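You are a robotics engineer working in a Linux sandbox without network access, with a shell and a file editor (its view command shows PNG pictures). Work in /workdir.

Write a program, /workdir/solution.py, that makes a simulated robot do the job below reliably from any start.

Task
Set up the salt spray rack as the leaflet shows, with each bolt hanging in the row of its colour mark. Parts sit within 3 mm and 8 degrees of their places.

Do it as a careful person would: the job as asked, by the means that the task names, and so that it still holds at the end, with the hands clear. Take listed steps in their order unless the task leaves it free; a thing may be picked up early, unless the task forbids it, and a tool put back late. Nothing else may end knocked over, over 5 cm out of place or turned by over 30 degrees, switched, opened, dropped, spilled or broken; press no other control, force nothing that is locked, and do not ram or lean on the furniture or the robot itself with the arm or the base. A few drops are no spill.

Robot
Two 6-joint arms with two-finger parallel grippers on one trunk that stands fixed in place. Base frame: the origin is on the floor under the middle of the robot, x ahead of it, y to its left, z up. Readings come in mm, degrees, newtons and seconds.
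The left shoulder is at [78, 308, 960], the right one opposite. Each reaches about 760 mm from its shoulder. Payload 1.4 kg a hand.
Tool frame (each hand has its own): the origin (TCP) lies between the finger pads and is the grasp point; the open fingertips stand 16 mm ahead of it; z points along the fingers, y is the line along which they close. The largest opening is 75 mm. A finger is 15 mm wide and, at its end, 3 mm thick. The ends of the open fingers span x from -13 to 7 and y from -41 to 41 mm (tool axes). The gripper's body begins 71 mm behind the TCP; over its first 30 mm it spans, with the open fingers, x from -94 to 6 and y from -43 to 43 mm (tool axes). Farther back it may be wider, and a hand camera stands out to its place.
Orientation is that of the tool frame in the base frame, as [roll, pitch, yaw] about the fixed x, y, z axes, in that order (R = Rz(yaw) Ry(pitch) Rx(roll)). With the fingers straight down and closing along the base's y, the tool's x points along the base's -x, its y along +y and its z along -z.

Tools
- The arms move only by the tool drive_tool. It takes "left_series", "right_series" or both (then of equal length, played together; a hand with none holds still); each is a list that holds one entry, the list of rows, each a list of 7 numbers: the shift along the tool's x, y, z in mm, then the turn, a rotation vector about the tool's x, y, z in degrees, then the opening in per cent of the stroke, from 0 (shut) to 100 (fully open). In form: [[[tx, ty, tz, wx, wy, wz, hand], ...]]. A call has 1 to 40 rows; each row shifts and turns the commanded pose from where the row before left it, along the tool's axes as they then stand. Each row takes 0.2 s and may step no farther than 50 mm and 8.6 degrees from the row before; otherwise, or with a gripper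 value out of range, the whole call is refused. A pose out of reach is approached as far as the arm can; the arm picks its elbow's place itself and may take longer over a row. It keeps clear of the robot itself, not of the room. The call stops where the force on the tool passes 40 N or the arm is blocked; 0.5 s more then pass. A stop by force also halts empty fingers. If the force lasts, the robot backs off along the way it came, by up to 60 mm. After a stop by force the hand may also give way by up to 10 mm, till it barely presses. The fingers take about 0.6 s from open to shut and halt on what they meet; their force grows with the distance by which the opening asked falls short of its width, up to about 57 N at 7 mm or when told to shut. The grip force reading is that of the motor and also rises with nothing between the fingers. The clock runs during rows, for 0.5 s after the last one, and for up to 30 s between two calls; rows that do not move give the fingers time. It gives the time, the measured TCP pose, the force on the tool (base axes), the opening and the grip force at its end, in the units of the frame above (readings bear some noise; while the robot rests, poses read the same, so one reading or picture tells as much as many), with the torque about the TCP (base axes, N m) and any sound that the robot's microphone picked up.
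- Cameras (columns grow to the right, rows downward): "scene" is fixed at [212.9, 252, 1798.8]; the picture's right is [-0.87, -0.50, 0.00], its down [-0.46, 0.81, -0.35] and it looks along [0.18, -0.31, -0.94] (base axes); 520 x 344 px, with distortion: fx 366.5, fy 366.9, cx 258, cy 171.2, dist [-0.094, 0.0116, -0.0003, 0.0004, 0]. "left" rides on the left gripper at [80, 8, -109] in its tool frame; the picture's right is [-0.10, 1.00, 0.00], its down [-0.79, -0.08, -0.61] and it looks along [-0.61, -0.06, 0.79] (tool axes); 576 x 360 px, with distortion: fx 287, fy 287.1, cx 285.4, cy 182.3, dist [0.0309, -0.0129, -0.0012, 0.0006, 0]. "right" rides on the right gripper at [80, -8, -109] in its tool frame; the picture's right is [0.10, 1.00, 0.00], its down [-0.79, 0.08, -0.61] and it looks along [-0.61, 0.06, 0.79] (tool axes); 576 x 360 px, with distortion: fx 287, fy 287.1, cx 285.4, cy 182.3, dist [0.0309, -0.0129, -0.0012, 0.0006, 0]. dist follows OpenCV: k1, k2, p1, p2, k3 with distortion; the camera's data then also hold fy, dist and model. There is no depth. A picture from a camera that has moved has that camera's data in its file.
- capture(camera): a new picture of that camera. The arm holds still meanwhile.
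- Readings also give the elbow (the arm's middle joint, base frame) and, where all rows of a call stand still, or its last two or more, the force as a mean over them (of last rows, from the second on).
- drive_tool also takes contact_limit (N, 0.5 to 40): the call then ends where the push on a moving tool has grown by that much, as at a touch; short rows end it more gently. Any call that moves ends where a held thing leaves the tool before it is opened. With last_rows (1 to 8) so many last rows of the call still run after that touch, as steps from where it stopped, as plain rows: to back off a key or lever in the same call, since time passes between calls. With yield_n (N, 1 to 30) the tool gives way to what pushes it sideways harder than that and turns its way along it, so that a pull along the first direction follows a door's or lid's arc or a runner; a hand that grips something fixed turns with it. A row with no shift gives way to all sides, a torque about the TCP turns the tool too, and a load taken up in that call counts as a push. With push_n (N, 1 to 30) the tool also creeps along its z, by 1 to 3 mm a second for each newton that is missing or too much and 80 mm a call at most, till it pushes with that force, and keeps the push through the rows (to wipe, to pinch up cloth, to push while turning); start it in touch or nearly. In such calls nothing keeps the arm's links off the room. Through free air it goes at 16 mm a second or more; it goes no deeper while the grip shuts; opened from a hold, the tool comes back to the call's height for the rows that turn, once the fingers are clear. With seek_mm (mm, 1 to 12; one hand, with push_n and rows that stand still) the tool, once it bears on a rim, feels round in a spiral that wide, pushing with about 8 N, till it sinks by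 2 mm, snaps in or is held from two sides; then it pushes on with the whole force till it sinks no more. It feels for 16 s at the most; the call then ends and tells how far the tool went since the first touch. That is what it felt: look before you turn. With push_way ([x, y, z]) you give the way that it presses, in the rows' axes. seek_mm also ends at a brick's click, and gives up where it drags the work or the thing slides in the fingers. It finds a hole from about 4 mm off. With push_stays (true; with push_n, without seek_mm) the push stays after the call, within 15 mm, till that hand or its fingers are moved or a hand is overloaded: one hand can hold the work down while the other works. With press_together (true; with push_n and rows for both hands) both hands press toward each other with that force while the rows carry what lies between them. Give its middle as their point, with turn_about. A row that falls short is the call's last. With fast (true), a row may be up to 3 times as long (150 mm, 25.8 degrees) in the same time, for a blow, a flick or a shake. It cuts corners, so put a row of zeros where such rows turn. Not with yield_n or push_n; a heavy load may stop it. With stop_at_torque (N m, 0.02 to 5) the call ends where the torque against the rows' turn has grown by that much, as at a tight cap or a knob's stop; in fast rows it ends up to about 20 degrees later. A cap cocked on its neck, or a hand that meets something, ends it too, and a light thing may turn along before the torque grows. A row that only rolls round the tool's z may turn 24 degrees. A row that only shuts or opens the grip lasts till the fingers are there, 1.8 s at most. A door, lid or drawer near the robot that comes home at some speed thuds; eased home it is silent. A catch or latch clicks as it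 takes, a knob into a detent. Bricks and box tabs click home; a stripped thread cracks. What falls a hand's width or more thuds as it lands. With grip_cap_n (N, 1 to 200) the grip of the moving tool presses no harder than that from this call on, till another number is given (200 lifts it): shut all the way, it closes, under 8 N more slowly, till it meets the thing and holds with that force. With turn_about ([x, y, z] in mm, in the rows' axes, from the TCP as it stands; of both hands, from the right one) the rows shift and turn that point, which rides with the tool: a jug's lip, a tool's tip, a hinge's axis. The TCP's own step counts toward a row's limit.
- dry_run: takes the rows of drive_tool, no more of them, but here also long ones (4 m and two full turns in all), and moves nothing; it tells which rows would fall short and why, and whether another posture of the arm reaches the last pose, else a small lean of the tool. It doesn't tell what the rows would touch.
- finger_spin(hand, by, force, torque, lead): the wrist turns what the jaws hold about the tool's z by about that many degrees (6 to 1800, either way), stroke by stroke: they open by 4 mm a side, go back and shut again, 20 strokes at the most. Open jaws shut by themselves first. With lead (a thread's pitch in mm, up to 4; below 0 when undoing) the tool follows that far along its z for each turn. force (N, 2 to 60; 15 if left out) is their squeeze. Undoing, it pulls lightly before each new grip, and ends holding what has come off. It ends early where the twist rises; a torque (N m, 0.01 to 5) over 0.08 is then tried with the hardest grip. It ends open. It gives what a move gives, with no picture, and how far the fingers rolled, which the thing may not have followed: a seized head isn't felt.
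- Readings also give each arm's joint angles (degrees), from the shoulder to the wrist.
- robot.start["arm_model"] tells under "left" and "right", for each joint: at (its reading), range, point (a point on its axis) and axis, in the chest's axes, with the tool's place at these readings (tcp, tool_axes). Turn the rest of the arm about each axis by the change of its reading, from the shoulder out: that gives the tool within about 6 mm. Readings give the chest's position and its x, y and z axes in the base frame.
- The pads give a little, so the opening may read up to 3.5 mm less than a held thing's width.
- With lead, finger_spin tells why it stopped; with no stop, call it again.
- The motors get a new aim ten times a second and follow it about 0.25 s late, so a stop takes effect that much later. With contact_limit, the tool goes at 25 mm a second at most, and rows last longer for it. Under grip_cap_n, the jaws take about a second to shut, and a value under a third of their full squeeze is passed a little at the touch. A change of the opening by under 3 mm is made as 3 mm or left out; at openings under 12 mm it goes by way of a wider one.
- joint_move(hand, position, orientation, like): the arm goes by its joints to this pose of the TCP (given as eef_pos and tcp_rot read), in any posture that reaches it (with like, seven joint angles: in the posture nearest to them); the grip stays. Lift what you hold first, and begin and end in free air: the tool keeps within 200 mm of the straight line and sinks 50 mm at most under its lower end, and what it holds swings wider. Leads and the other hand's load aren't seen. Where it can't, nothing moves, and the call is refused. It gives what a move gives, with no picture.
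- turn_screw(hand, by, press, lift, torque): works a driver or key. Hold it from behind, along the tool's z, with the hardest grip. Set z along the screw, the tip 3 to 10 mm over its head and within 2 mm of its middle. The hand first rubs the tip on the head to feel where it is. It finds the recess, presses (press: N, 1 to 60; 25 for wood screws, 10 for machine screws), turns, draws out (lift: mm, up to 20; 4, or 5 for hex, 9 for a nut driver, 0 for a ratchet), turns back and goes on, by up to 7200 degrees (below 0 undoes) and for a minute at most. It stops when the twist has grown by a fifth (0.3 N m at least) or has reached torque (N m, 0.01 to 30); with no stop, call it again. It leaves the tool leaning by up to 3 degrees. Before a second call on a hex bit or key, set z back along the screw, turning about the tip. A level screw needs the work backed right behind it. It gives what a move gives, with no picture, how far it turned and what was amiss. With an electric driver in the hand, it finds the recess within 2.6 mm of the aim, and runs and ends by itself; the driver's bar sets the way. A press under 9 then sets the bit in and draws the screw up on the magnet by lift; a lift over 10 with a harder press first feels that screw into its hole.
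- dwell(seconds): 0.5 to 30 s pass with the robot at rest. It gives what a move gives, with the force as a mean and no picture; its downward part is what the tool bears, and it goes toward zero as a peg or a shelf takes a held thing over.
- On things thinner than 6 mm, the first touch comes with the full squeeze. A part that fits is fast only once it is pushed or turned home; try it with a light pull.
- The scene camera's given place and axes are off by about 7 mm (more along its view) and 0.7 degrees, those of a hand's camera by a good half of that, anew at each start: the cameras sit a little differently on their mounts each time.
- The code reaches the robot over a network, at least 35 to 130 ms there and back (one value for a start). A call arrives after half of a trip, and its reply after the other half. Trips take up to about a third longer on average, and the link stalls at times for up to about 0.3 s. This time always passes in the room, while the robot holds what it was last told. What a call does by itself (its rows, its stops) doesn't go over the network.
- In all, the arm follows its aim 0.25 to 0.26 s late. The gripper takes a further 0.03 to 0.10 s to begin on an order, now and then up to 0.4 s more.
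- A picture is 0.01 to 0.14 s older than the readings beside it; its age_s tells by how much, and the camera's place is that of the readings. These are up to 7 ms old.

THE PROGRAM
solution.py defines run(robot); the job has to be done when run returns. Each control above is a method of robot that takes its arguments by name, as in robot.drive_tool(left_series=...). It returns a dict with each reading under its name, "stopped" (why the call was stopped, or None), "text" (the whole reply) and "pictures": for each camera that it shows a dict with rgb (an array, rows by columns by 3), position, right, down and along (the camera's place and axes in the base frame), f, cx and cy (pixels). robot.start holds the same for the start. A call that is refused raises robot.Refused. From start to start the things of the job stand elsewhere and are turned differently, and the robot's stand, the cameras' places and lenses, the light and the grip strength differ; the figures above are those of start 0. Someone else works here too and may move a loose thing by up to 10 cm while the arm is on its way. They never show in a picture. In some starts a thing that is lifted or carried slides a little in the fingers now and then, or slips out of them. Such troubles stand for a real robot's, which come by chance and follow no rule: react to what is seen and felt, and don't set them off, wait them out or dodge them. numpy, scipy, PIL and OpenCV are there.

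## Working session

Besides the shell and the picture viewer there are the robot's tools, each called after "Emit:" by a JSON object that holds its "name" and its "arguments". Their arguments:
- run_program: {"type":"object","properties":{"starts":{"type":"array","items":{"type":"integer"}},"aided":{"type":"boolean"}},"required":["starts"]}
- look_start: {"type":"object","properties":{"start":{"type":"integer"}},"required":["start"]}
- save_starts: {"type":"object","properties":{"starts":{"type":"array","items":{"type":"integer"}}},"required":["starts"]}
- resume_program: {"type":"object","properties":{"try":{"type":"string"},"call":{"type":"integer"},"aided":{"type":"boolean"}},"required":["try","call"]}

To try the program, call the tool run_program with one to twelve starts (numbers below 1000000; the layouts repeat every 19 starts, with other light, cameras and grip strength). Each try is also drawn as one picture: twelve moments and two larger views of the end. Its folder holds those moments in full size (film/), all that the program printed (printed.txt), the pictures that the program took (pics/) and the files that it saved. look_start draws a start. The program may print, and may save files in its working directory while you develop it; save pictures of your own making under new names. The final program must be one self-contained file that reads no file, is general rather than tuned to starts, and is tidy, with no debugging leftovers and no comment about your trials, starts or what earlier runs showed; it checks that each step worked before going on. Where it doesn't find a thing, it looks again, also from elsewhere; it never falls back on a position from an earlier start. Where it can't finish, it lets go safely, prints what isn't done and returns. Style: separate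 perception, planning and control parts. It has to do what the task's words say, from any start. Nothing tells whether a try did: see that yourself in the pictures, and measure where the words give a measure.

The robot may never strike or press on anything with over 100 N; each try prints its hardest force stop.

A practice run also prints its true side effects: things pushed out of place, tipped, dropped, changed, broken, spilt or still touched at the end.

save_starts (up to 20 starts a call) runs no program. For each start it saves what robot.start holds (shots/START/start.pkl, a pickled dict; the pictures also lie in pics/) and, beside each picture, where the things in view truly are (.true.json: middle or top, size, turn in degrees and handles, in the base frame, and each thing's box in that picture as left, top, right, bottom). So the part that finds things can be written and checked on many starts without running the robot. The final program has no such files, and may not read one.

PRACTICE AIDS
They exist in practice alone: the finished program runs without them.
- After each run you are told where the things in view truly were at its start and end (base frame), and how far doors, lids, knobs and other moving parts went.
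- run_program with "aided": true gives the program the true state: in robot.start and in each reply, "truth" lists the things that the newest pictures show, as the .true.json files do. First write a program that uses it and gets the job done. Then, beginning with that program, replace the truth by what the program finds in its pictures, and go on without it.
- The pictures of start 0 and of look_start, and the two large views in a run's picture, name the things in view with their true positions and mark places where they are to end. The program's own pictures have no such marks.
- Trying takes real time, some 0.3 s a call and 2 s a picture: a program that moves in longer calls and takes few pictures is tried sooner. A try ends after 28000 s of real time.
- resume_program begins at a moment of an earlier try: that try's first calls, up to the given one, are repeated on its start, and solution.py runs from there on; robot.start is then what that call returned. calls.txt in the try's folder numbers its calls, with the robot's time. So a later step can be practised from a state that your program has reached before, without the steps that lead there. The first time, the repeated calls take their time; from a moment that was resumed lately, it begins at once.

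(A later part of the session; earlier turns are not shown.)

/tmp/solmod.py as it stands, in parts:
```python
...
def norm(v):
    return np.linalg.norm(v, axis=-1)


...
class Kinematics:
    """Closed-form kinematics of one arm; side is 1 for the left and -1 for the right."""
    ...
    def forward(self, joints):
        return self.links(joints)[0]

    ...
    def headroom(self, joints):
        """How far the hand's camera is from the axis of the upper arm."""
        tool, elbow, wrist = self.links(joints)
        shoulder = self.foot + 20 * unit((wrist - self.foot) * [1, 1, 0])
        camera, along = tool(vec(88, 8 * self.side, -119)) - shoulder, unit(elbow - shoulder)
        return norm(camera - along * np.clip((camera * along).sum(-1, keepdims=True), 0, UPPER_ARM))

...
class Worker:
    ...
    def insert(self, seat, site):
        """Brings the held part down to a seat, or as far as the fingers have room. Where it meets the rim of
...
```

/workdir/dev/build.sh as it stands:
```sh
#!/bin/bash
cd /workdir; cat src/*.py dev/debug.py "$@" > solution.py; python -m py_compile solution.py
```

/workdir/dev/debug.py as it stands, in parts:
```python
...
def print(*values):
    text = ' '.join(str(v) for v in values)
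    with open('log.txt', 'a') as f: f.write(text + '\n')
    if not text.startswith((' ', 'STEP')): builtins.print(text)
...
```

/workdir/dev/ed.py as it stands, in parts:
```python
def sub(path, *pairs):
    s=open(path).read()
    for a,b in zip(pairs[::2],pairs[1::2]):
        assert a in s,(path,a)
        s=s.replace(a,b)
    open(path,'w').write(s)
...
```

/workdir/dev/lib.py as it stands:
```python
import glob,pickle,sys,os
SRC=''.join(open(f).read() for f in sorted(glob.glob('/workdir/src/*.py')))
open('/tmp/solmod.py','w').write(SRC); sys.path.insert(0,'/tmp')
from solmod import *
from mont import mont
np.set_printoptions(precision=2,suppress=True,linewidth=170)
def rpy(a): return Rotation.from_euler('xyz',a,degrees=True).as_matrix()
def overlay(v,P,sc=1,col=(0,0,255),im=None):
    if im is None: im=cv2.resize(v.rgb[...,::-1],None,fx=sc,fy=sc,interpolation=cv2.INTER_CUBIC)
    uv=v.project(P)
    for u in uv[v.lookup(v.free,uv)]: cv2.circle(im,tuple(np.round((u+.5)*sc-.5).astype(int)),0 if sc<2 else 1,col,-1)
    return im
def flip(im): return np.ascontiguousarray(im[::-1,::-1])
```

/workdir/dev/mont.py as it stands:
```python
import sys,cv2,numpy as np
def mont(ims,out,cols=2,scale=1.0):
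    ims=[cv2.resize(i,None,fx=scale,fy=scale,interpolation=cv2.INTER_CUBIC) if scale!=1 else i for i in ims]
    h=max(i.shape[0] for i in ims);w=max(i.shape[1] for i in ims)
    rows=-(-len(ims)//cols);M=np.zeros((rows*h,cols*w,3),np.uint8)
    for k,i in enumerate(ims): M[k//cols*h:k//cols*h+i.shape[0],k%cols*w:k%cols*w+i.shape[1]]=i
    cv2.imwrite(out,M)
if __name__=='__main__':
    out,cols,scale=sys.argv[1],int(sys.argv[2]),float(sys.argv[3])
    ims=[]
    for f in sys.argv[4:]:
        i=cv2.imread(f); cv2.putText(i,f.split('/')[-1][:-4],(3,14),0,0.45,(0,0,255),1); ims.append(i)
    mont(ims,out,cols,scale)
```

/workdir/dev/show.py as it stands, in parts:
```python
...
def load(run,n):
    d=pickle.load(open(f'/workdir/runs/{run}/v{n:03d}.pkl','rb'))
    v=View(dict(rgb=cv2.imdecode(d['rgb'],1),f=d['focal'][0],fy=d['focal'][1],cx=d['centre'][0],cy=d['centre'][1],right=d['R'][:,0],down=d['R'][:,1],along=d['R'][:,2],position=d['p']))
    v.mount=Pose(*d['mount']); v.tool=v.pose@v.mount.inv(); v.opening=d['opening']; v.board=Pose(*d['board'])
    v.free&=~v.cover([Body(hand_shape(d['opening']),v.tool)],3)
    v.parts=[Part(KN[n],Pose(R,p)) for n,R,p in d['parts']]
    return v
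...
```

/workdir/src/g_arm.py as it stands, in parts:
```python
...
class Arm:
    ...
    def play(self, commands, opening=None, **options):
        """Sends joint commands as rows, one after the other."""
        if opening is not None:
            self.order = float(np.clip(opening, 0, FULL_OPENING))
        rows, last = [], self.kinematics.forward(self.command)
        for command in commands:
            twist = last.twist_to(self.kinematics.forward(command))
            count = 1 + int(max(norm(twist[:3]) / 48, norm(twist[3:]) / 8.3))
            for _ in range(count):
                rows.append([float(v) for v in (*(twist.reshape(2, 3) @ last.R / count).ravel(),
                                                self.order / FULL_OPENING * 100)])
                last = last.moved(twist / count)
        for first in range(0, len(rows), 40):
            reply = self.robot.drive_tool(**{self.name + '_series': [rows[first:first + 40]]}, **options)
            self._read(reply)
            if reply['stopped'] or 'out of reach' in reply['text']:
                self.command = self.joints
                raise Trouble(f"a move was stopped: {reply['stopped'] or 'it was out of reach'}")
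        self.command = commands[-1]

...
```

View /workdir/v/a.png

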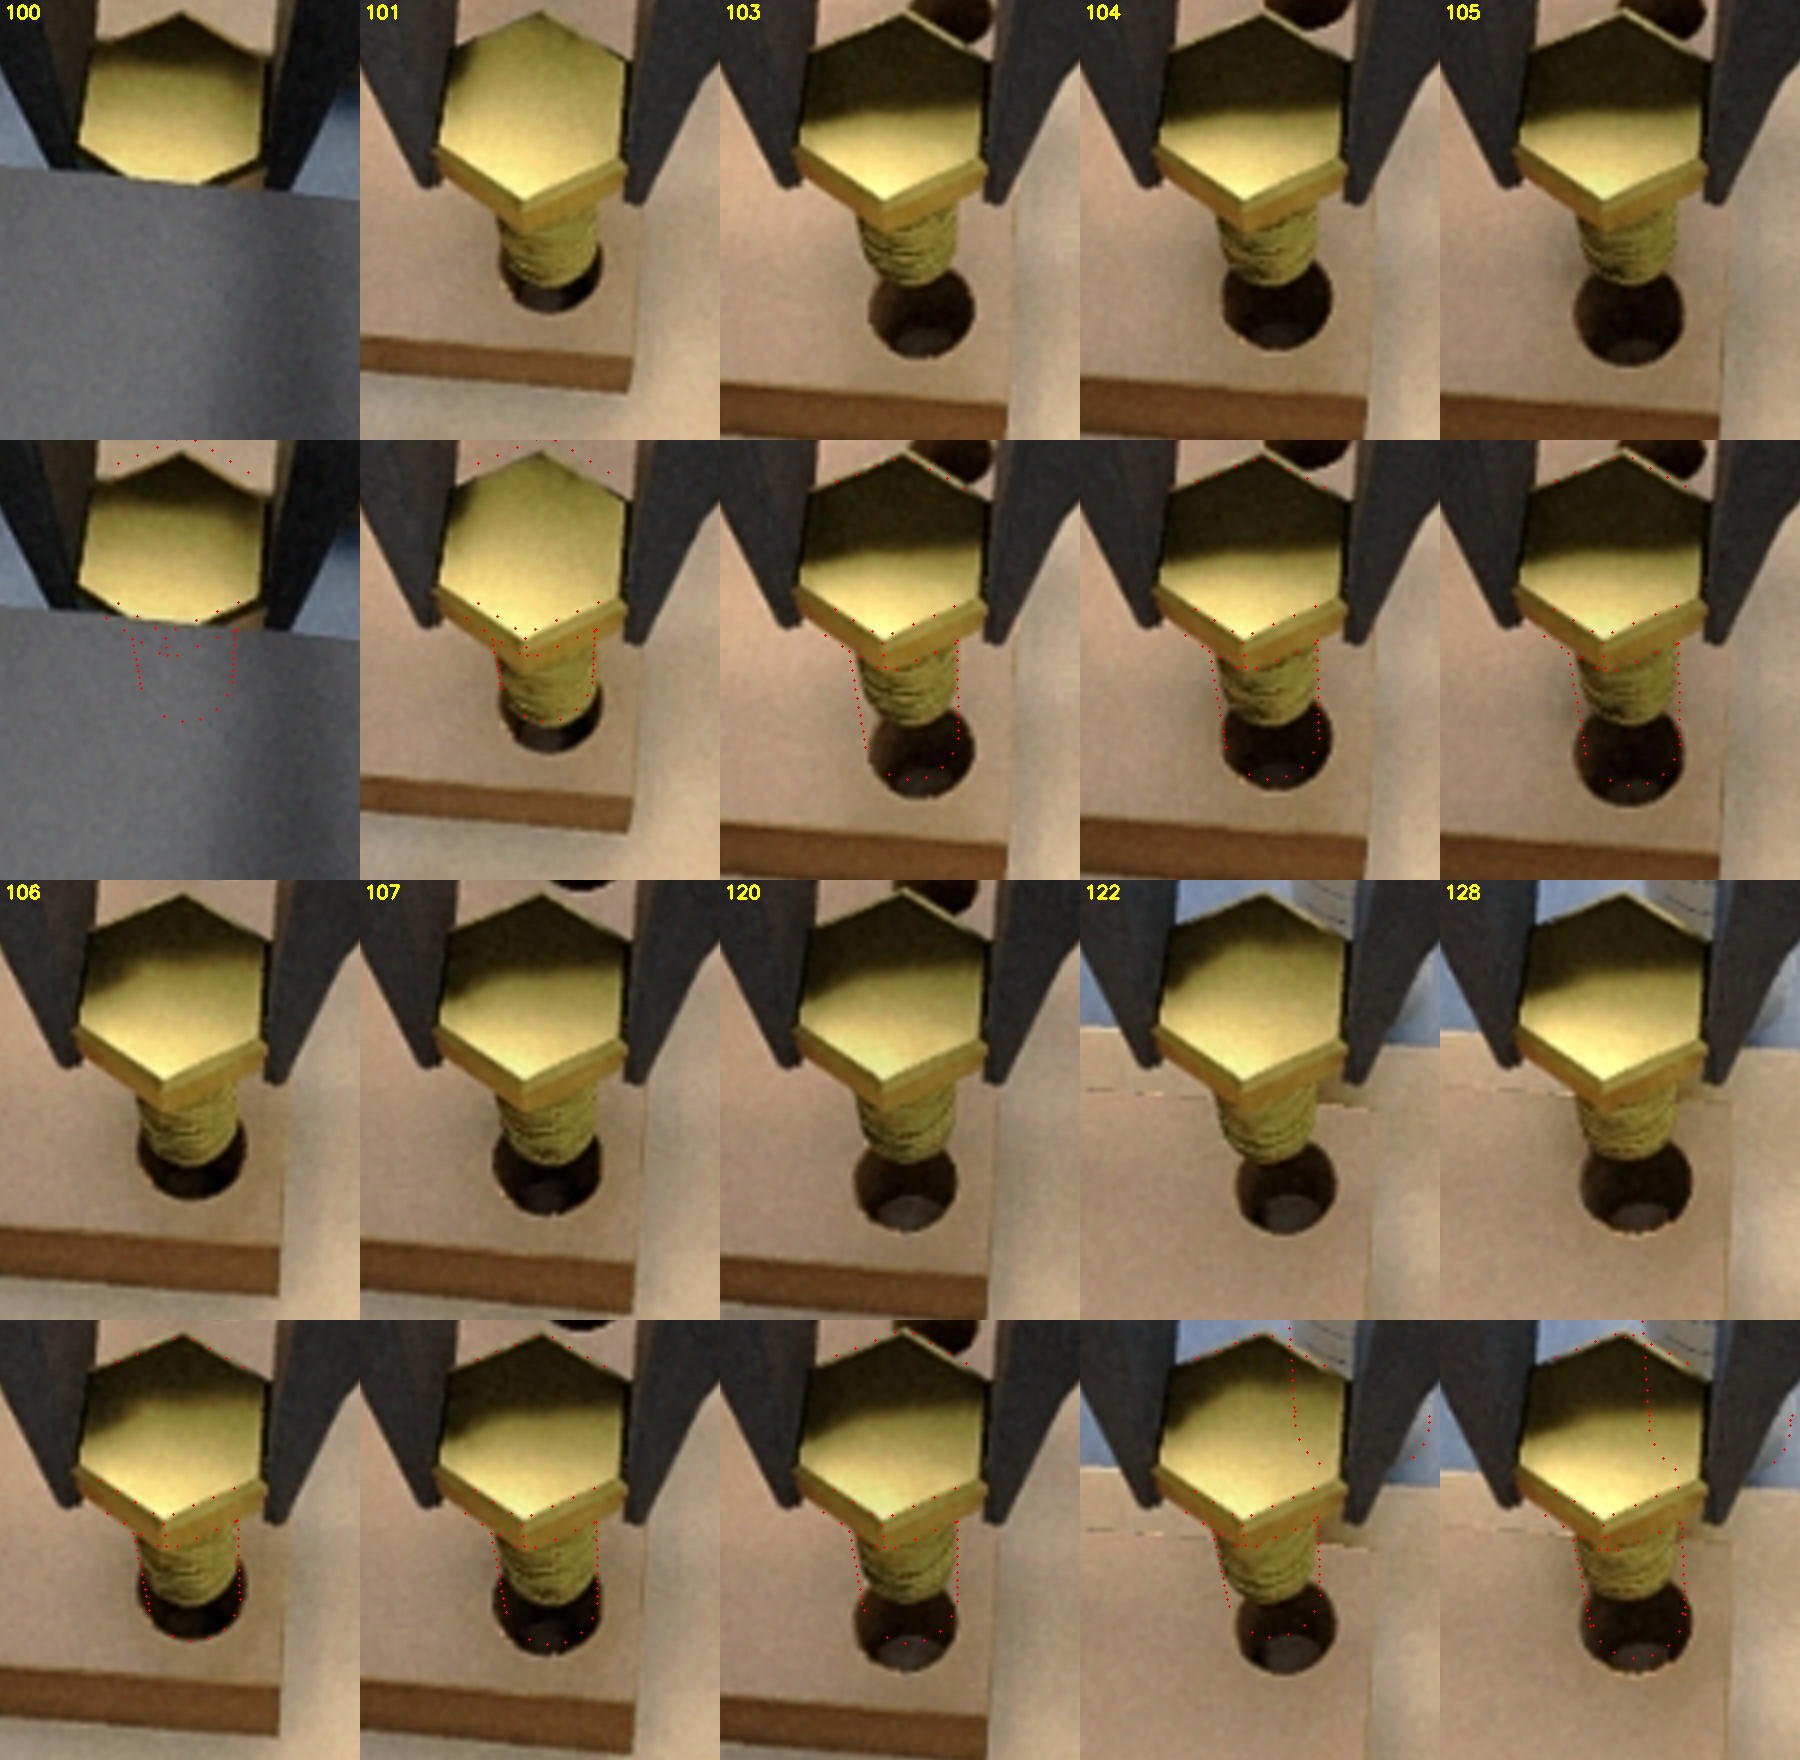

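```bash
cd /workdir/dev; python show.py 023_start130 73 74 75 76 77 78 -f; sed -n 351,402p ../runs/023_start130/log.txt | cut -c1-200; cat y1.py
```

```text
STEP a yellow bolt (-34, 47.0, 781.7) try 2
    look 81 r t 470.4 0.62 706 [ 0.25  0.38  0.06 -0.01 -0.02 -0.  ]
    look 82 r t 473.4 0.61 709 [ 0.37 -0.31  0.64  0.01 -0.04 -0.05]
    look 83 r t 475.5 0.69 396 [ 0.92  0.48  0.07  0.09 -0.09  0.02]
    look 84 r t 478.9 0.59 209 [-0.12  0.48  1.01  0.1  -0.18 -0.08]
    look 85 r t 481.0 0.08 329 [0. 0. 0. 0. 0. 0.]
    refit tube 0.76 243 [-0.43  0.24 -0.13 -0.01 -0.61 -0.33]
    openness 8.5
    refit bolt 0.68 129 [-0.31  0.27 -0.31  0.09 -0.01 -0.19]
    refit bolt 0.6 174 [-0.04  0.34  0.06  0.2   0.3   1.23]
    refit nut 0.39 107 [ 0.27 -0.17  0.13 -0.15  0.03 -0.33]
    refit bolt 0.09 229 [-0.06  0.08  0.15 -0.04 -0.65 13.92]
    refit bolt 0.16 63 [-0.4   0.87  0.35 -1.31  0.28 -5.38]
    refit bolt 0.13 145 [-0.22 -0.81 -0.37  1.36  0.64 11.46]
    refit bolt 0.08 192 [-0.71 -0.65 -0.42  2.1  -2.11 -0.67]
    refit bolt 0.1 244 [-0.39 -1.74 -0.48  2.56 -0.91 -1.36]
    refit bolt 0.1 177 [ 0.2  -0.17 -0.01  0.76  0.46 17.81]
    refit bolt 0.15 170 [-0.87  0.12 -0.19  0.69 -0.21  1.38]
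    refit bolt 0.09 229 [-0.06  0.08  0.15 -0.04 -0.65 13.92]
  examine [ 568. -416.] False bolt 0.41 0 (array([ 579.36, -420.88,  745.68]), array([0.97, 0.21, 0.08]))
  examine [ 688. -312.] False None 0.0 0 None
  examine [ 616. -464.] False bolt 0.54 5 (array([ 627.54, -459.87,  752.14]), array([0.95, 0.25, 0.18]))
  examine [ 676. -484.] False None 0.0 0 None
  examine [ 460. -148.] False None 0.0 0 None
  examine [ 400. -172.] False None 0.0 0 None
  examine [524. -56.] False None 0.0 0 None
  examine [ 384. -120.] False None 0.0 0 None
  examine [408. 172.] False None 0.0 0 None
  examine [ 572. -552.] False None 0.0 0 None
  examine [420.  88.] False None 0.0 0 None
  examine [ 472. -448.] False None 0.0 0 None
  examine [392. -68.] False None 0.0 0 None
  examine [ 568. -416.] True bolt 0.55 3 (array([ 579.4 , -425.7 ,  757.47]), array([ 0.91,  0.31, -0.28]))
  examine [ 616. -464.] True bolt 0.42 3 (array([ 609.78, -448.06,  755.98]), array([0.08, 0.91, 0.4 ]))
  examine [ 688. -312.] True None 0.0 0 None
STEP a yellow bolt (-34, 47.0, 781.7) try 3
    look 86 l t 499.7 0.63 1183 [ 0.47 -0.57 -0.82 -0.19  0.19 -0.  ]
    look 87 l t 502.7 0.63 441 [-0.93  1.43  0.71  0.13  0.24  0.17]
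    look 88 l t 505.7 0.65 1159 [ 0.13 -0.3  -0.57  0.05  0.03 -0.11]
    look 89 l t 508.8 0.6 270 [ 0.26 -0.09  0.28 -0.03 -0.05 -0.06]
    look 90 l t 511.5 0.63 240 [-0.63 -0.59 -0.11  0.01  0.07 -0.1 ]
    look 91 l t 514.7 0.62 1201 [-0.46 -0.17 -0.21 -0.01  0.12 -0.08]
    look 92 r t 520.3 0.57 1069 [ 0.67  0.54 -0.58  0.04  0.08  0.04]
    look 93 r t 522.8 0.6 1031 [ 0.26 -0.66 -0.06 -0.07  0.05 -0.13]
    look 94 r t 525.7 0.6 630 [ 0.18 -0.36  0.05 -0.05 -0.05  0.02]
    look 95 r t 529.8 0.62 406 [-1.75  0.31 -0.92 -0.02  0.36  0.1 ]
    look 96 r t 532.2 0.62 668 [ 0.55 -0.63  0.63 -0.08 -0.1   0.  ]
    look 97 r t 535.0 0.62 665 [ 0.07 -0.1  -0.39 -0.03  0.04 -0.01]
    look 98 r t 537.6 0.56 956 [ 0.39 -0.38  0.18 -0.03 -0.1  -0.05]
    look 99 r t 539.8 0.59 815 [-0.19  0.33 -0.03  0.1   0.    0.06]
    look 100 r t 541.8 0.6 921 [-0.06 -0.12 -0.43 -0.05  0.08  0.03]
    refit tube 0.74 97 [ 0.11  0.18 -0.07 -0.   -0.07 -0.1 ]
from show import *
import re,io,contextlib,glob,time
B={0:(510,-85),1:(510,-85),2:(410,-135),3:(460,-85),4:(460,-85),11:(460,-85),5:(460,65),6:(460,-135),7:(360,15),8:(410,-85),18:(410,-85),9:(510,15),16:(510,15),10:(460,-35),13:(460,-35),12:(510,-35),14:(510,-35),17:(510,-35),15:(360,-35)}
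def inspects(run):
    L=open(f'/workdir/runs/{run}/log.txt').read().split('\n'); prev=0
    for a,b in zip(L,L[1:]):
        if 'gripped' in a: prev=0
        if a.startswith('    look') and b.startswith('    inspect'):
            w=b.replace('SLID','').split(); yield int(a.split()[1]), prev, 'SLID' in b, b
            prev=float(w[2] if 'SLID' in b else w[1])
def trial(run,n,before):
    v=load(run,n); w=World(v.board); w.parts=v.parts[:-1]; bx,by=B[int(run.split('start')[1])%19]; w.platform.pose=v.board@Pose(None,(-bx,-by,0)); p=v.parts[-1]
    held=Part(p.kind,v.tool.inv()@p.pose); held.pose=rolled(held,v.opening)
    buf=io.StringIO()
    with contextlib.redirect_stdout(buf): r=fit_held(held,v,v.mount,RESTING if before==0 else STEADY,w.fixtures+w.others(),before)
    trial.v=v; return r,held,buf.getvalue().strip()
if __name__=='__main__':
  for run in sys.argv[1:]:
    t=time.time(); c=0; f=[]
    for n,prev,was,line in inspects(run):
        c+=1
        r,held,out=trial(run,n,prev)
        if r[2] or was or not out: print(run[-3:],n,held.kind.name,'was' if was else '   ','NOW' if r[2] else '   ',re.sub(r'\[.*?\] ','',out,count=1)[8:])
        if c%3==0 or (run[-3:]=='102' and n in(160,161,177)):
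            r,held,out=trial(run,n,1.)
            d=held.pose.twist_to(r[0])
            if r[2] and norm(d[3:])>6: print('   forced',n,held.kind.name,re.sub(r'\[.*?\] ','',out,count=1)[8:])
    print(run,c,round(time.time()-t),'s',flush=True)
```

View /workdir/v/a.png

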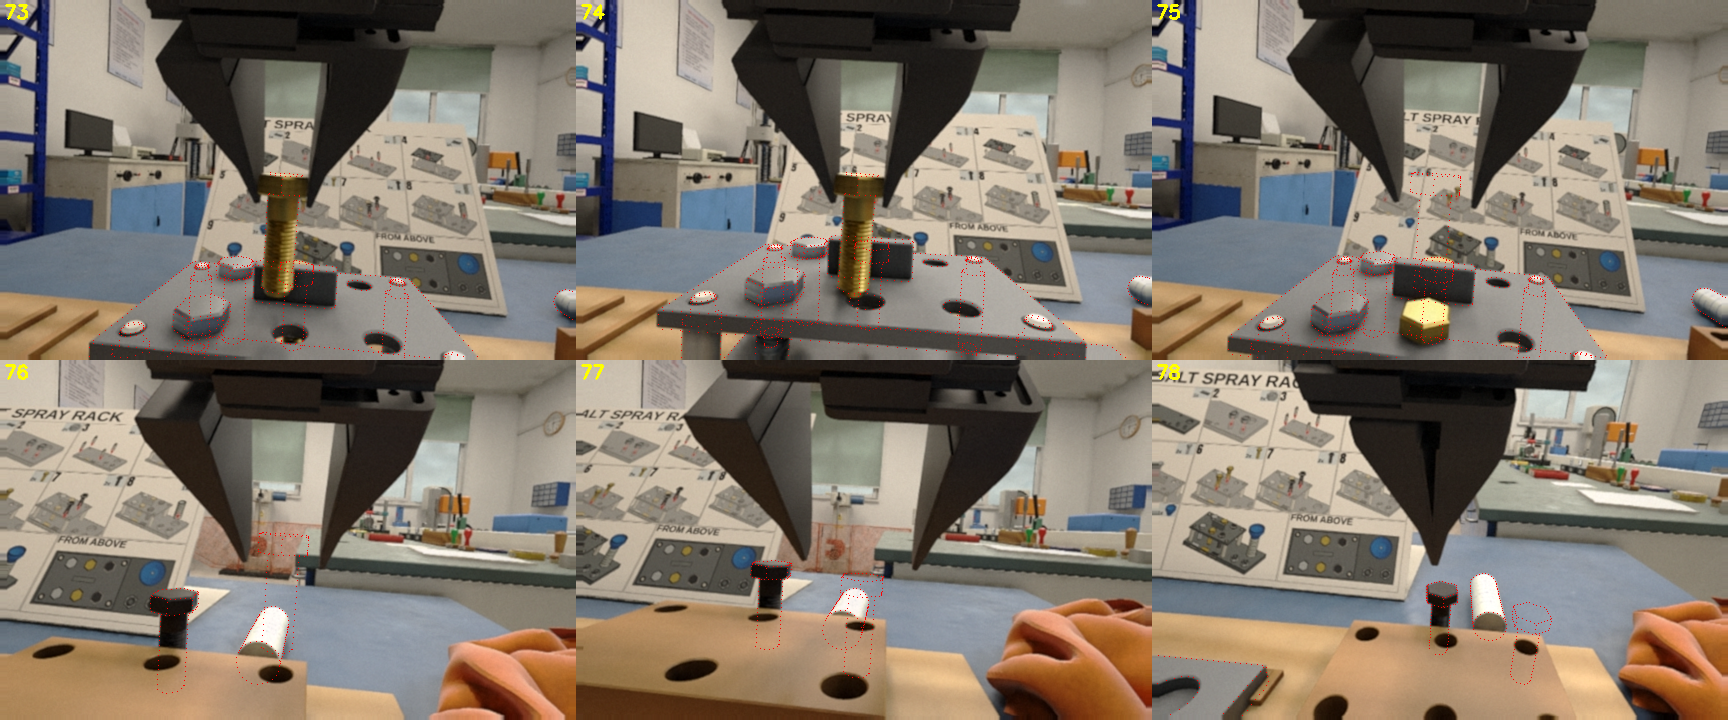

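```bash
cd /workdir/dev; python show.py 023_start142 70 71 72 73 74 75 -f; sed -n 356,400p ../runs/023_start142/log.txt | cut -c1-200; grep -n "38[5-9]\.\|39[0-8]\." ../runs/023_start142/calls.txt; grep -n " 42[0-9]\.\| 43[0-9]\.\| 44[0-5]\." ../runs/023_start130/calls.txt
cat > /tmp/tr.py <<'E'
import sys; sys.path.insert(0,'/workdir/dev')
from lib import *
np.set_printoptions(precision=1,suppress=True,linewidth=200)
T=pickle.load(open(f'/workdir/runs/{sys.argv[1]}/traces.pkl','rb'))
for i,(name,path,joints,driven,free,op,order) in enumerate(T):
    K=Kinematics(1 if name=='left' else -1)
    miss=K.forward(joints).p-K.forward(path[-1]).p
    if norm(miss)>9: print(i,name,len(path),'goal',path[-1],'dj',joints-path[-1],'p',K.forward(path[-1]).p,'miss',miss,free,round(K.headroom(joints)))
E
python /tmp/tr.py 023_start130;  python /tmp/tr.py 023_start142
```

```text
STEP a zinc bolt (-34, 92.0, 781.7) try 2
    look 73 r t 397.4 0.71 448 [-0.39  0.24  0.07  0.04  0.08  0.03]
    look 74 r t 399.6 0.6 808 [-0.18 -0.01 -0.1   0.08  0.07 -0.09]
    look 75 r t 403.5 0.63 754 [ 0.33 -0.53  0.5  -0.03 -0.13 -0.05]
    look 76 r t 407.4 0.69 407 [ 0.32 -0.49 -0.67 -0.15 -0.08  0.07]
    look 77 r t 410.1 0.69 608 [-0.24 -0.08 -0.77 -0.03  0.07  0.06]
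    refit tube 0.78 177 [ 0.03  0.36 -0.04 -0.04  0.5   0.64]
    openness 7.5
    refit bolt 0.67 238 [ 0.13 -0.29  0.31 -0.26  0.    0.72]
    refit bolt 0.68 181 [ 0.1   0.08 -0.3  -0.27  0.2  -0.29]
    refit bolt 0.73 158 [ 0.03  0.15 -0.15  0.08  0.28  0.51]
    refit bolt 0.17 332 [  2.46  -0.05  -0.17   0.49  -0.31 -19.17]
    refit bolt 0.1 166 [ -1.04   0.33   0.05   0.3   -0.83 -10.37]
    refit bolt 0.1 181 [  0.08  -0.47  -0.77   0.3   -0.08 -30.74]
    refit bolt 0.11 228 [-0.11  0.49 -0.04 -0.81 -1.08 20.26]
    refit bolt 0.18 112 [ -0.3    0.09  -0.76  -2.29  -0.98 -11.07]
    refit bolt 0.1 242 [-0.12 -0.01 -0.48 -0.57 -1.08 19.21]
    refit bolt 0.15 209 [ -0.58  -1.05  -0.31   1.68  -0.41 -12.48]
  examine [ 352. -284.] False bolt 1.28 56 (array([ 354.07, -291.98,  751.21]), array([-0.12,  0.99,  0.08]))
  examine [ 336. -184.] False bolt 0.36 3 (array([ 335.15, -191.69,  750.55]), array([-0.97, -0.15,  0.16]))
  examine [ 628. -412.] False None 0.0 0 None
  examine [ 568. -372.] False bolt 0.46 1 (array([ 547.79, -380.42,  751.35]), array([0.84, 0.54, 0.1 ]))
  examine [ 688. -448.] False None 0.0 0 None
  examine [ 508. -416.] False bolt 0.34 2 (array([ 523.39, -436.6 ,  750.19]), array([ 0.02,  1.  , -0.01]))
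  examine [ 428. -108.] False None 0.0 0 None
  examine [ 640. -284.] False None 0.0 0 None
  examine [528. 216.] False None 0.0 0 None
  examine [ 336. -184.] True None 0.0 0 None
  examine [ 568. -372.] True None 0.0 0 None
  examine [ 508. -416.] True None 0.0 0 None
  found bolt zinc [ 354.07 -291.98  750.89] [-0.12  0.99  0.09]
STEP a zinc bolt (-34, 92.0, 781.7) try 3
  hop 24.4 take 16.2 direct 24.4 arm -1 width 26.8 at 55.0 tilt 18 skew 0 goal
    look 78 r t 421.7 0.65 401 [-0.19  0.1  -0.06  0.26  0.02 -0.04]
    arrive [ 1.04 -0.18  0.43 -0.21  0.02  0.22]
    refit bolt 0.46 83 [-2.68 -0.18 -0.   -0.06  0.11 -2.53]
    at grip [-0.55  0.74  0.82] [-0.07  0.37 -0.2 ]
    gripped 23.5 53.8
    look 79 r t 426.5 0.64 312 [-2.14  0.72 -0.22  0.25  0.15 -0.03]
    inspect  0.51 0.5 60 60 0.6 [ 0.86 -0.24  0.44 -0.1  -0.19  0.03] [ 0.09 -0.27  2.09 -0.12 -1.76 -0.12]
    reach [ 0.33  0.6   1.37  0.39 -0.52 -0.04]
    look 80 r t 428.1 0.65 369 [-0.73  0.28 -0.14  0.17  0.06 -0.09]
    inspect  0.52 0.52 61 61 0.2 [ 0.03 -0.18 -0.02  0.    0.06 -0.16] [-0.18 -0.15  0.31 -0.11  0.1  -0.21]
    look 81 r t 435.0 0.53 151 [-0.29  0.55 -0.14 -0.03  0.02  0.07]
    inspect  0.48 0.59 61 61 1.5 [-0.    0.06 -0.01 -0.02  0.01  0.06] [-1.47  0.64  5.25 -0.06 -4.11  0.92]
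214:214 385.6 s drive_tool
215:215 385.7 s capture
216:216 387.4 s drive_tool
217:217 387.4 s capture
218:218 390.1 s drive_tool
219:219 391.5 s drive_tool
220:220 393.4 s drive_tool
221:221 394.8 s drive_tool
222:222 397.4 s drive_tool
223:223 397.5 s capture
244:244 420.3 s drive_tool
245:245 420.4 s capture
246:246 423.4 s drive_tool
247:247 425.2 s drive_tool
248:248 425.3 s capture
249:249 428.4 s drive_tool
250:250 430.1 s drive_tool
251:251 431.8 s drive_tool
252:252 433.4 s drive_tool
253:253 435.0 s drive_tool
254:254 436.7 s drive_tool
255:255 438.7 s drive_tool
256:256 440.1 s drive_tool
257:257 443.4 s drive_tool
258:258 444.9 s drive_tool
259:259 445.0 s capture
31 right 6 goal [ 32.6  55.6  67.7  62.1  99.7 -85.8] dj [ 0.1 -1.2  0.4  1.4  0.1  0.2] p [ 478.1 -117.2  795.7] miss [-3.6 -2.2  8.7] False 320
43 left 4 goal [32.  53.3 70.7 17.1 90.2  0.3] dj [ 0.1 -0.8 -1.   1.5 -0.2 -0. ] p [556.1  -9.3 815.2] miss [ 0.6 -1.9 10.8] False 334
45 left 4 goal [32.3 53.3 70.9 17.1 90.3  0.4] dj [-0.  -0.9 -0.6  1.  -0.  -0. ] p [554.1 -11.2 814.5] miss [ 1.5 -0.4 10.5] False 336
78 left 3 goal [ 0.5 42.7 89.8 18.6 89.1 -0.4] dj [0.1 0.7 0.5 0.8 0.1 0.1] p [557.8 293.4 800.9] miss [-7.9 -0.8 -8.9] True 315
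84 left 5 goal [ 31.2  36.6  80.3  37.7 103.4  26.5] dj [ 0.1 -0.9 -0.4 -1.3  0.7 -0. ] p [489.3  62.2 880.4] miss [ 7.7 -3.  11.5] True 298
95 left 5 goal [  9.7  31.7  98.9  12.8  53.  -38.9] dj [ 0.2 -0.3 -0.3 -1.5 -0.3  0.6] p [529.8 140.8 871. ] miss [ 5.6 -3.7  7.3] True 375
105 right 7 goal [ 39.2  43.8  77.7  16.3  74.1 -11.9] dj [-0.3 -0.3 -0.7 -0.4 -0.  -0.5] p [478.5  88.6 869.4] miss [6.4 0.7 8.4] False 349
106 right 5 goal [ 39.2  44.1  78.1  15.6  74.1 -11.9] dj [-0.1 -0.6 -0.5 -1.2 -0.1 -0.4] p [478.4  88.6 865.3] miss [ 6.7  4.1 12. ] False 352
107 right 9 goal [ 39.3  43.6  77.8  17.4  74.  -12. ] dj [-0.2 -0.5 -0.4 -0.8 -0.  -0.3] p [474.   87.3 868.9] miss [5.8 1.8 9.1] False 347
108 right 5 goal [ 39.3  43.9  78.2  16.7  74.  -12. ] dj [-0.2 -0.8 -0.5 -0.7 -0.  -0.3] p [474.1  87.3 864.9] miss [ 6.2  2.5 12.6] False 348
115 right 5 goal [ 37.6  36.6  96.6   0.4  71.9 -12.4] dj [-0.3 -0.8 -0.1 -0.9 -0.2 -0.3] p [460.   61.6 855. ] miss [ 5.4  1.5 10.2] True 367
127 right 5 goal [ 45.3  49.4  70.8  22.  124.5  32.7] dj [-0.  -0.8 -0.2 -1.2  0.7 -0.3] p [514.2  53.5 860. ] miss [ 5.5  2.5 12.3] True 359
134 right 3 goal [17.8 66.4 51.  18.4 83.5 -3.4] dj [ 0.   1.3 -1.   1.1 -0.  -0. ] p [666.6 -88.2 803.3] miss [-3.  -0.8 -9.7] True 334
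136 right 12 goal [ 47.6  41.1  73.6  31.2 123.9  37.1] dj [ 0.2 -0.7  3.8 -0.8  0.3 -0.4] p [476.   50.4 903.7] miss [-10.   -9.6 -14.5] True 340
137 right 4 goal [ 47.6  41.8  75.7  28.5 123.9  37.1] dj [ 0.   0.2 -1.6 -0.3 -0.1 -0.2] p [475.8  50.1 889.4] miss [5.4 6.2 8.3] True 348
138 right 9 goal [ 47.5  43.   77.8  25.3 124.   37.5] dj [-0.1  0.  -1.5  0.3  0.4  0.1] p [476.4  49.1 871.7] miss [5.1 3.3 8.5] False 354
139 right 5 goal [ 47.5  43.3  78.3  24.6 124.1  37.5] dj [ 0.  -0.2 -1.5 -0.7  0.3 -0.1] p [476.5  48.7 867.6] miss [ 7.   6.8 12. ] False 358
146 right 8 goal [ 47.5  41.9  73.8  30.6 123.8  37.2] dj [-0.4  1.4 -5.7  4.3 -0.2 -0.1] p [476.3  50.4 895.3] miss [ 7.5  3.2 14.2] True 332
174 right 6 goal [17.  41.2 63.3 59.7 94.8 14.4] dj [ 0.3 -0.2  1.8  0.1  0.4  0.2] p [ 510.7 -165.2  911.9] miss [-8.2 -0.5 -6.5] True 225
183 right 6 goal [ 4.7 42.3 86.9  6.8 86.  -0.6] dj [-0.1  0.1  1.   0.3 -0.   0. ] p [ 617.4 -242.7  843.8] miss [-6.8 -1.8 -7.7] True 352
185 right 11 goal [ 25.5  42.6  73.6  21.7  61.9 -19.8] dj [-0.1  0.1  0.9  0.3  0.2 -0.4] p [543.3   3.2 902.8] miss [-3.7 -3.3 -7.6] True 347
192 right 5 goal [ 23.3  40.9  88.    9.2  60.  -21.3] dj [-0.1 -0.9  0.5 -1.8 -0.2 -0. ] p [530. -22. 857.] miss [4.4 1.9 9. ] True 374
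220 right 2 goal [ 20.2  33.1 121.7 -41.   79.5   0.5] dj [ 0.  -0.7 -0.3 -0.4  0.2  0.1] p [539.4 -90.3 849.1] miss [3.8 1.  9.3] True 383
223 right 4 goal [ 20.4  39.7 122.1 -48.1  79.6   0.5] dj [-0.2 -0.5 -0.1 -1.7 -0.3  0. ] p [538.2 -89.3 813. ] miss [ 5.4  1.3 10.9] False 396
224 right 9 goal [ 20.1  41.2 124.9 -56.6  79.6   0.2] dj [-0.1 -0.2 -0.6 -0.9  0.1 -0.2] p [538.  -93.  814.5] miss [6.1 0.9 8.4] False 400
225 right 4 goal [ 20.1  42.  124.8 -57.4  79.8   0.1] dj [ 0.  -0.6 -0.3 -1.1  0.  -0.2] p [539.  -93.4 811.3] miss [ 5.4  2.  11.3] False 401
82 left 3 goal [ 1.5 44.  85.3 23.9 91.1  0.6] dj [ 0.1  0.9  0.4  0.6 -0.  -0. ] p [559.8 289.4 806.7] miss [ -7.3  -0.3 -10. ] True 308
87 left 5 goal [ 31.5  38.3  75.   42.5 102.9  28.6] dj [ 0.1 -1.  -0.3 -0.7  0.3  0. ] p [491.5  54.8 890.1] miss [ 4.7 -2.9 10.9] True 289
101 right 18 goal [42.1 47.4 61.2 20.  97.7 10.5] dj [ 0.   0.4  0.7  0.4  0.4 -0.1] p [534.4 109.1 933.9] miss [ -2.8  -3.6 -10.3] True 332
107 right 5 goal [42.9 43.1 79.5  6.1 98.3 11.1] dj [-0.2 -0.9 -0.1 -1.1  0.  -0.4] p [509.3  96.9 887.6] miss [ 4.9  1.9 13.1] True 365
124 right 20 goal [ 38.9  31.3 111.6 -40.   69.7  -3.4] dj [ 0.1  0.3  0.7  1.5  0.2 -0.3] p [466.9  99.9 931.7] miss [ -5.   -3.2 -13.7] True 405
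131 right 5 goal [ 37.5  36.7 122.9 -57.4  67.6  -3.7] dj [ 0.  -0.6 -0.6 -1.3  0.   0.1] p [446.4  73.5 871.7] miss [ 4.3  3.8 13.6] True 409
146 right 5 goal [ 45.1  47.   68.2  25.7 118.4  37.6] dj [ 0.  -0.3 -0.3 -0.9  0.4 -0.2] p [509.1  71.8 887. ] miss [4.  2.9 7.6] True 354
164 right 5 goal [ 37.5  35.2  85.1  21.9  75.2 -16.5] dj [-0.1 -0.7 -0.2 -0.9 -0.2  0.1] p [459.6  44.6 890.6] miss [4.1 2.7 8.7] True 332
176 right 5 goal [ 27.8  41.4  76.2  24.1  68.4 -23.8] dj [-0.1 -0.7 -0.4 -0.7 -0.2 -0.2] p [528.9  -2.4 887.8] miss [ 4.8  2.  10.2] True 345
```

View /workdir/v/a.png

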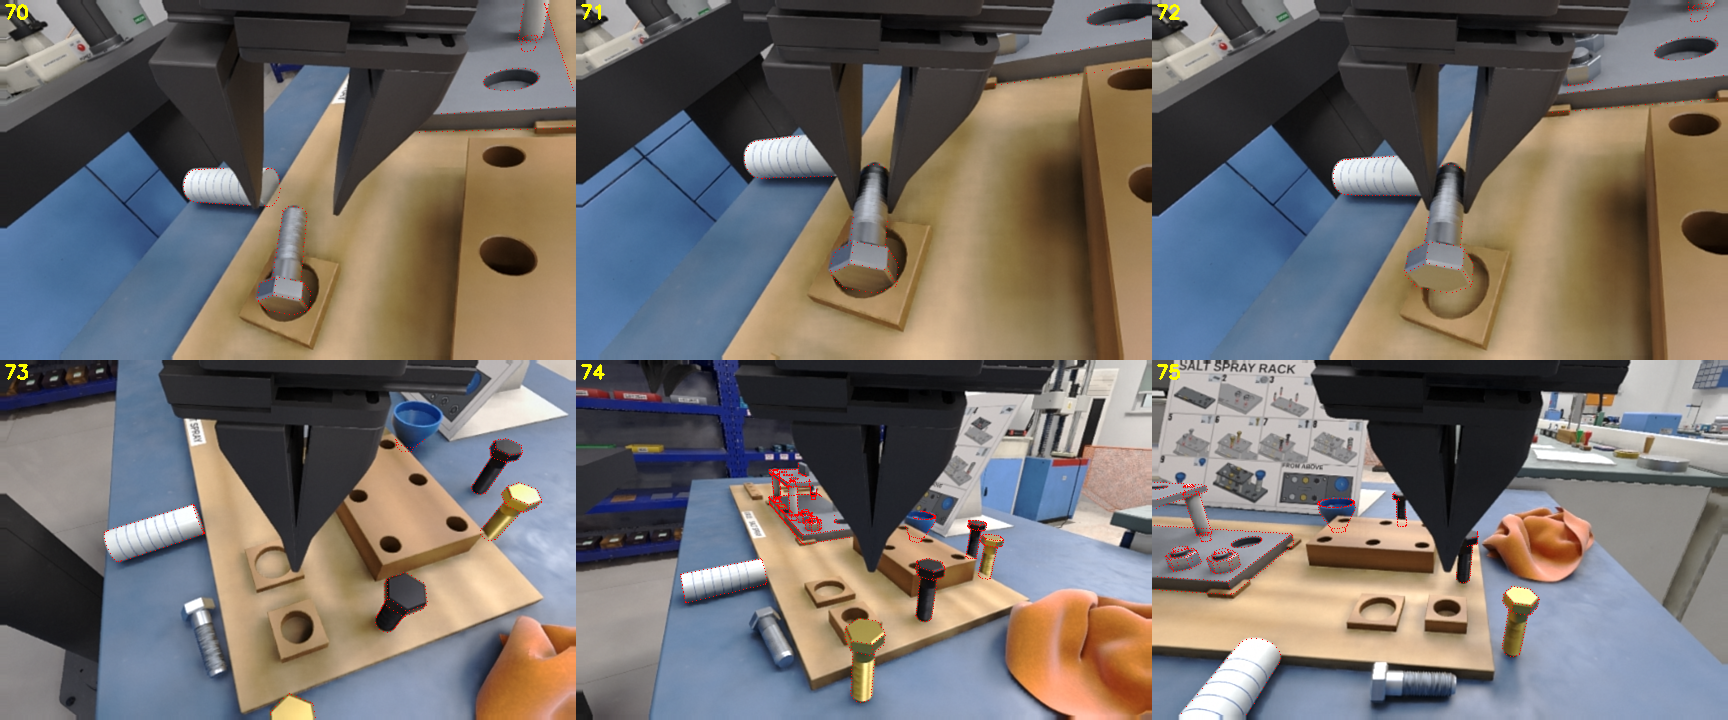

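```bash
cd /workdir/dev; python - <<'E'
from ed import *
sub('../src/g_arm.py', """            if reply['stopped'] or 'out of reach' in reply['text']:
""", """            log_call(self, rows[first:first + 40], commands, reply)  # DEBUG
            if reply['stopped'] or 'out of reach' in reply['text']:
""")
open('debug.py','a').write('''
def log_call(arm, rows, commands, reply):
    if reply['stopped'] or 'out of reach' in reply['text'] or 'short' in reply['text']:
        print('  CALL', len(rows), 'rows', reply['text'][:700].replace('\\n', ' | '))
        print('  CALL from', arm.command, 'joints', arm.joints, 'opening', arm.opening)
        print('  CALL commands', np.array(commands))
''')
E
cat ed.py; bash build.sh
```

```text
def sub(path, *pairs):
    s=open(path).read()
    for a,b in zip(pairs[::2],pairs[1::2]):
        assert a in s,(path,a)
        s=s.replace(a,b)
    open(path,'w').write(s)
def cut(path,start,end,new):
    s=open(path).read(); a=s.index(start); b=s.index(end,a) if end else len(s)
    open(path,'w').write(s[:a]+new+s[b:])
```

Emit:
{"name": "run_program", "arguments": {"starts": [142,130]}}

```text
start 142: the program ran to its end; ended at 727 s after 414 calls; force stops 0; side effects: none; picture: runs/024_start142/film.png
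truly, at the start (base frame, mm): plated sample nut middle [490.0, -409.0, 747.0], turned 21.0 degrees; plated sample nut middle [354.0, -269.0, 747.0], turned 164.0 degrees; rack post middle [430.0, 365.0, 792.0], turned -90.0 degrees; rack post middle [430.0, 313.0, 792.0], turned -90.0 degrees; rack post middle [430.0, 261.0, 792.0], turned -90.0 degrees; rack post middle [430.0, 209.0, 792.0], turned -90.0 degrees; rack deck middle [560.0, 290.0, 775.0], turned -90.0 degrees; zinc sample bolt middle [429.0, -243.0, 782.0], turned -146.0 degrees; zinc sample bolt middle [493.0, -308.0, 782.0], turned 91.0 degrees; yellow sample bolt middle [652.0, -311.0, 770.0], turned -88.0 degrees; yellow sample bolt middle [413.0, -404.0, 770.0], turned -68.0 degrees; black sample bolt middle [686.0, -255.0, 770.0], turned 82.0 degrees; black sample bolt middle [504.0, -361.0, 782.0], turned 92.0 degrees; fog collector tube middle [334.0, -206.0, 756.0], turned 119.0 degrees; fog collector funnel middle [653.0, -157.0, 764.0], turned 78.0 degrees; salt spray rack base middle [510.0, 15.0, 770.0], turned -90.0 degrees
truly, at the end (base frame, mm): plated sample nut middle [475.0, -58.0, 775.0], turned -149.0 degrees; plated sample nut middle [474.0, -104.0, 775.0], turned 150.0 degrees; rack post middle [467.0, -13.0, 796.0], turned -135.0 degrees; rack post middle [555.0, 138.0, 796.0], turned -105.0 degrees; rack post middle [467.0, 137.0, 796.0], turned -104.0 degrees; rack deck middle [511.0, 63.0, 839.0], turned -90.0 degrees; zinc sample bolt middle [545.0, 108.0, 812.0], turned -149.0 degrees; zinc sample bolt middle [476.0, 107.0, 812.0], turned 149.0 degrees; yellow sample bolt middle [545.0, 63.0, 812.0], turned -90.0 degrees; yellow sample bolt middle [477.0, 62.0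, 812.0], turned 91.0 degrees; black sample bolt middle [478.0, 18.0, 812.0], turned 149.0 degrees; black sample bolt middle [545.0, 17.0, 812.0], turned 150.0 degrees; fog collector tube middle [538.0, -83.0, 799.0], turned 30.0 degrees; fog collector funnel middle [539.0, -83.0, 854.0], turned 95.0 degrees
a yellow bolt: a move was stopped: stopped in row 4 (right hand): the held thing left the tool; the commanded pose is now the measured one
The rack is set up.

start 130: the program ran to its end; ended at 651 s after 368 calls; force stops 0; side effects: none; picture: runs/024_start130/film.png
truly, at the start (base frame, mm): plated sample nut middle [371.0, -352.0, 754.0], turned 17.0 degrees; plated sample nut middle [390.0, -85.0, 759.0], turned -147.0 degrees; rack post middle [430.0, 365.0, 792.0], turned -90.0 degrees; rack post middle [430.0, 313.0, 792.0], turned -90.0 degrees; rack post middle [430.0, 261.0, 792.0], turned -90.0 degrees; rack post middle [430.0, 209.0, 792.0], turned -90.0 degrees; rack deck middle [560.0, 290.0, 775.0], turned -90.0 degrees; zinc sample bolt middle [677.0, -152.0, 770.0], turned 108.0 degrees; zinc sample bolt middle [359.0, -245.0, 770.0], turned -166.0 degrees; yellow sample bolt middle [668.0, -85.0, 770.0], turned -122.0 degrees; yellow sample bolt middle [621.0, -344.0, 782.0], turned -155.0 degrees; black sample bolt middle [619.0, -244.0, 782.0], turned 100.0 degrees; black sample bolt middle [409.0, -152.0, 782.0], turned 2.0 degrees; fog collector tube middle [697.0, -292.0, 756.0], turned -91.0 degrees; fog collector funnel middle [469.0, -424.0, 764.0], turned 166.0 degrees; salt spray rack base middle [510.0, 15.0, 770.0], turned -90.0 degrees
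truly, at the end (base frame, mm): plated sample nut middle [474.0, -104.0, 775.0], turned 152.0 degrees; plated sample nut middle [475.0, -58.0, 775.0], turned 90.0 degrees; rack post middle [554.0, 137.0, 796.0], turned -122.0 degrees; rack post middle [466.0, 137.0, 796.0], turned -105.0 degrees; rack post middle [467.0, -13.0, 796.0], turned -121.0 degrees; rack post middle [555.0, -13.0, 796.0], turned -105.0 degrees; rack deck middle [511.0, 62.0, 839.0], turned -90.0 degrees; zinc sample bolt middle [477.0, 107.0, 812.0], turned 152.0 degrees; zinc sample bolt middle [545.0, 106.0, 812.0], turned -152.0 degrees; yellow sample bolt middle [477.0, 62.0, 812.0], turned -90.0 degrees; yellow sample bolt middle [545.0, 61.0, 812.0], turned -149.0 degrees; black sample bolt middle [545.0, 17.0, 812.0], turned 149.0 degrees; black sample bolt middle [477.0, 16.0, 812.0], turned 28.0 degrees; fog collector tube middle [538.0, -83.0, 799.0], turned -136.0 degrees; fog collector funnel middle [538.0, -84.0, 854.0], turned -150.0 degrees
The rack is set up.
```

```bash
cd /workdir; grep -n "CALL" -A3 runs/024_start142/log.txt runs/024_start130/log.txt | cut -c1-900 | head -40
```

```text
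runs/024_start142/log.txt:335:  CALL 20 rows time_s: 396.8 | left_eef_pos: [250.0, 469.7, 1008.1] | left_tcp_rot: [-179.9, 0.0, 145.3] | left_wrist_force: [-0.7, -0.8, -0.5] | left_torque: [0.01, 0.0, -0.01] | left_opening: 0.0 | left_finger_force: 38.7 | left_joint angles: [-32.6, -0.5, 0.0, 98.7, 81.8, 89.9, -67.4] | left_elbow: [75.0, 309.1, 1224.0] | right_eef_pos: [413.0, -402.1, 916.5] | right_tcp_rot: [176.8, 46.1, 139.0] | right_wrist_force: [-0.4, 0.3, 1.0] | right_torque: [0.0, -0.01, -0.01] | right_opening: 0.0 | right_finger_force: 41.8 | right_joint angles: [-10.2, -3.3, 0.0, 131.9, 8.4, 108.6, 22.0] | right_elbow: [65.0, -300.8, 1224.1] | right joints allow a turn about the tool's z of: [100.0, -140.0] | chest position: [0.1, 0.1, 959.9] | chest axes: [[1.0, 
runs/024_start142/log.txt:336:  CALL from [-10.64   9.37 142.53 -15.14 108.57  21.74] joints [-10.26  -3.29 131.94   8.29 108.65  21.96] opening 0.0
runs/024_start142/log.txt:337:  CALL commands [[-10.58   6.83 140.81 -10.53 108.59  21.77]
runs/024_start142/log.txt-338- [-10.57   2.28 137.19  -2.37 108.6   21.77]
runs/024_start142/log.txt-339- [-10.56  -3.12 132.87   7.35 108.6   21.78]
runs/024_start142/log.txt-340- [ -8.57  -4.37 127.82  13.75 109.38  22.63]
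```

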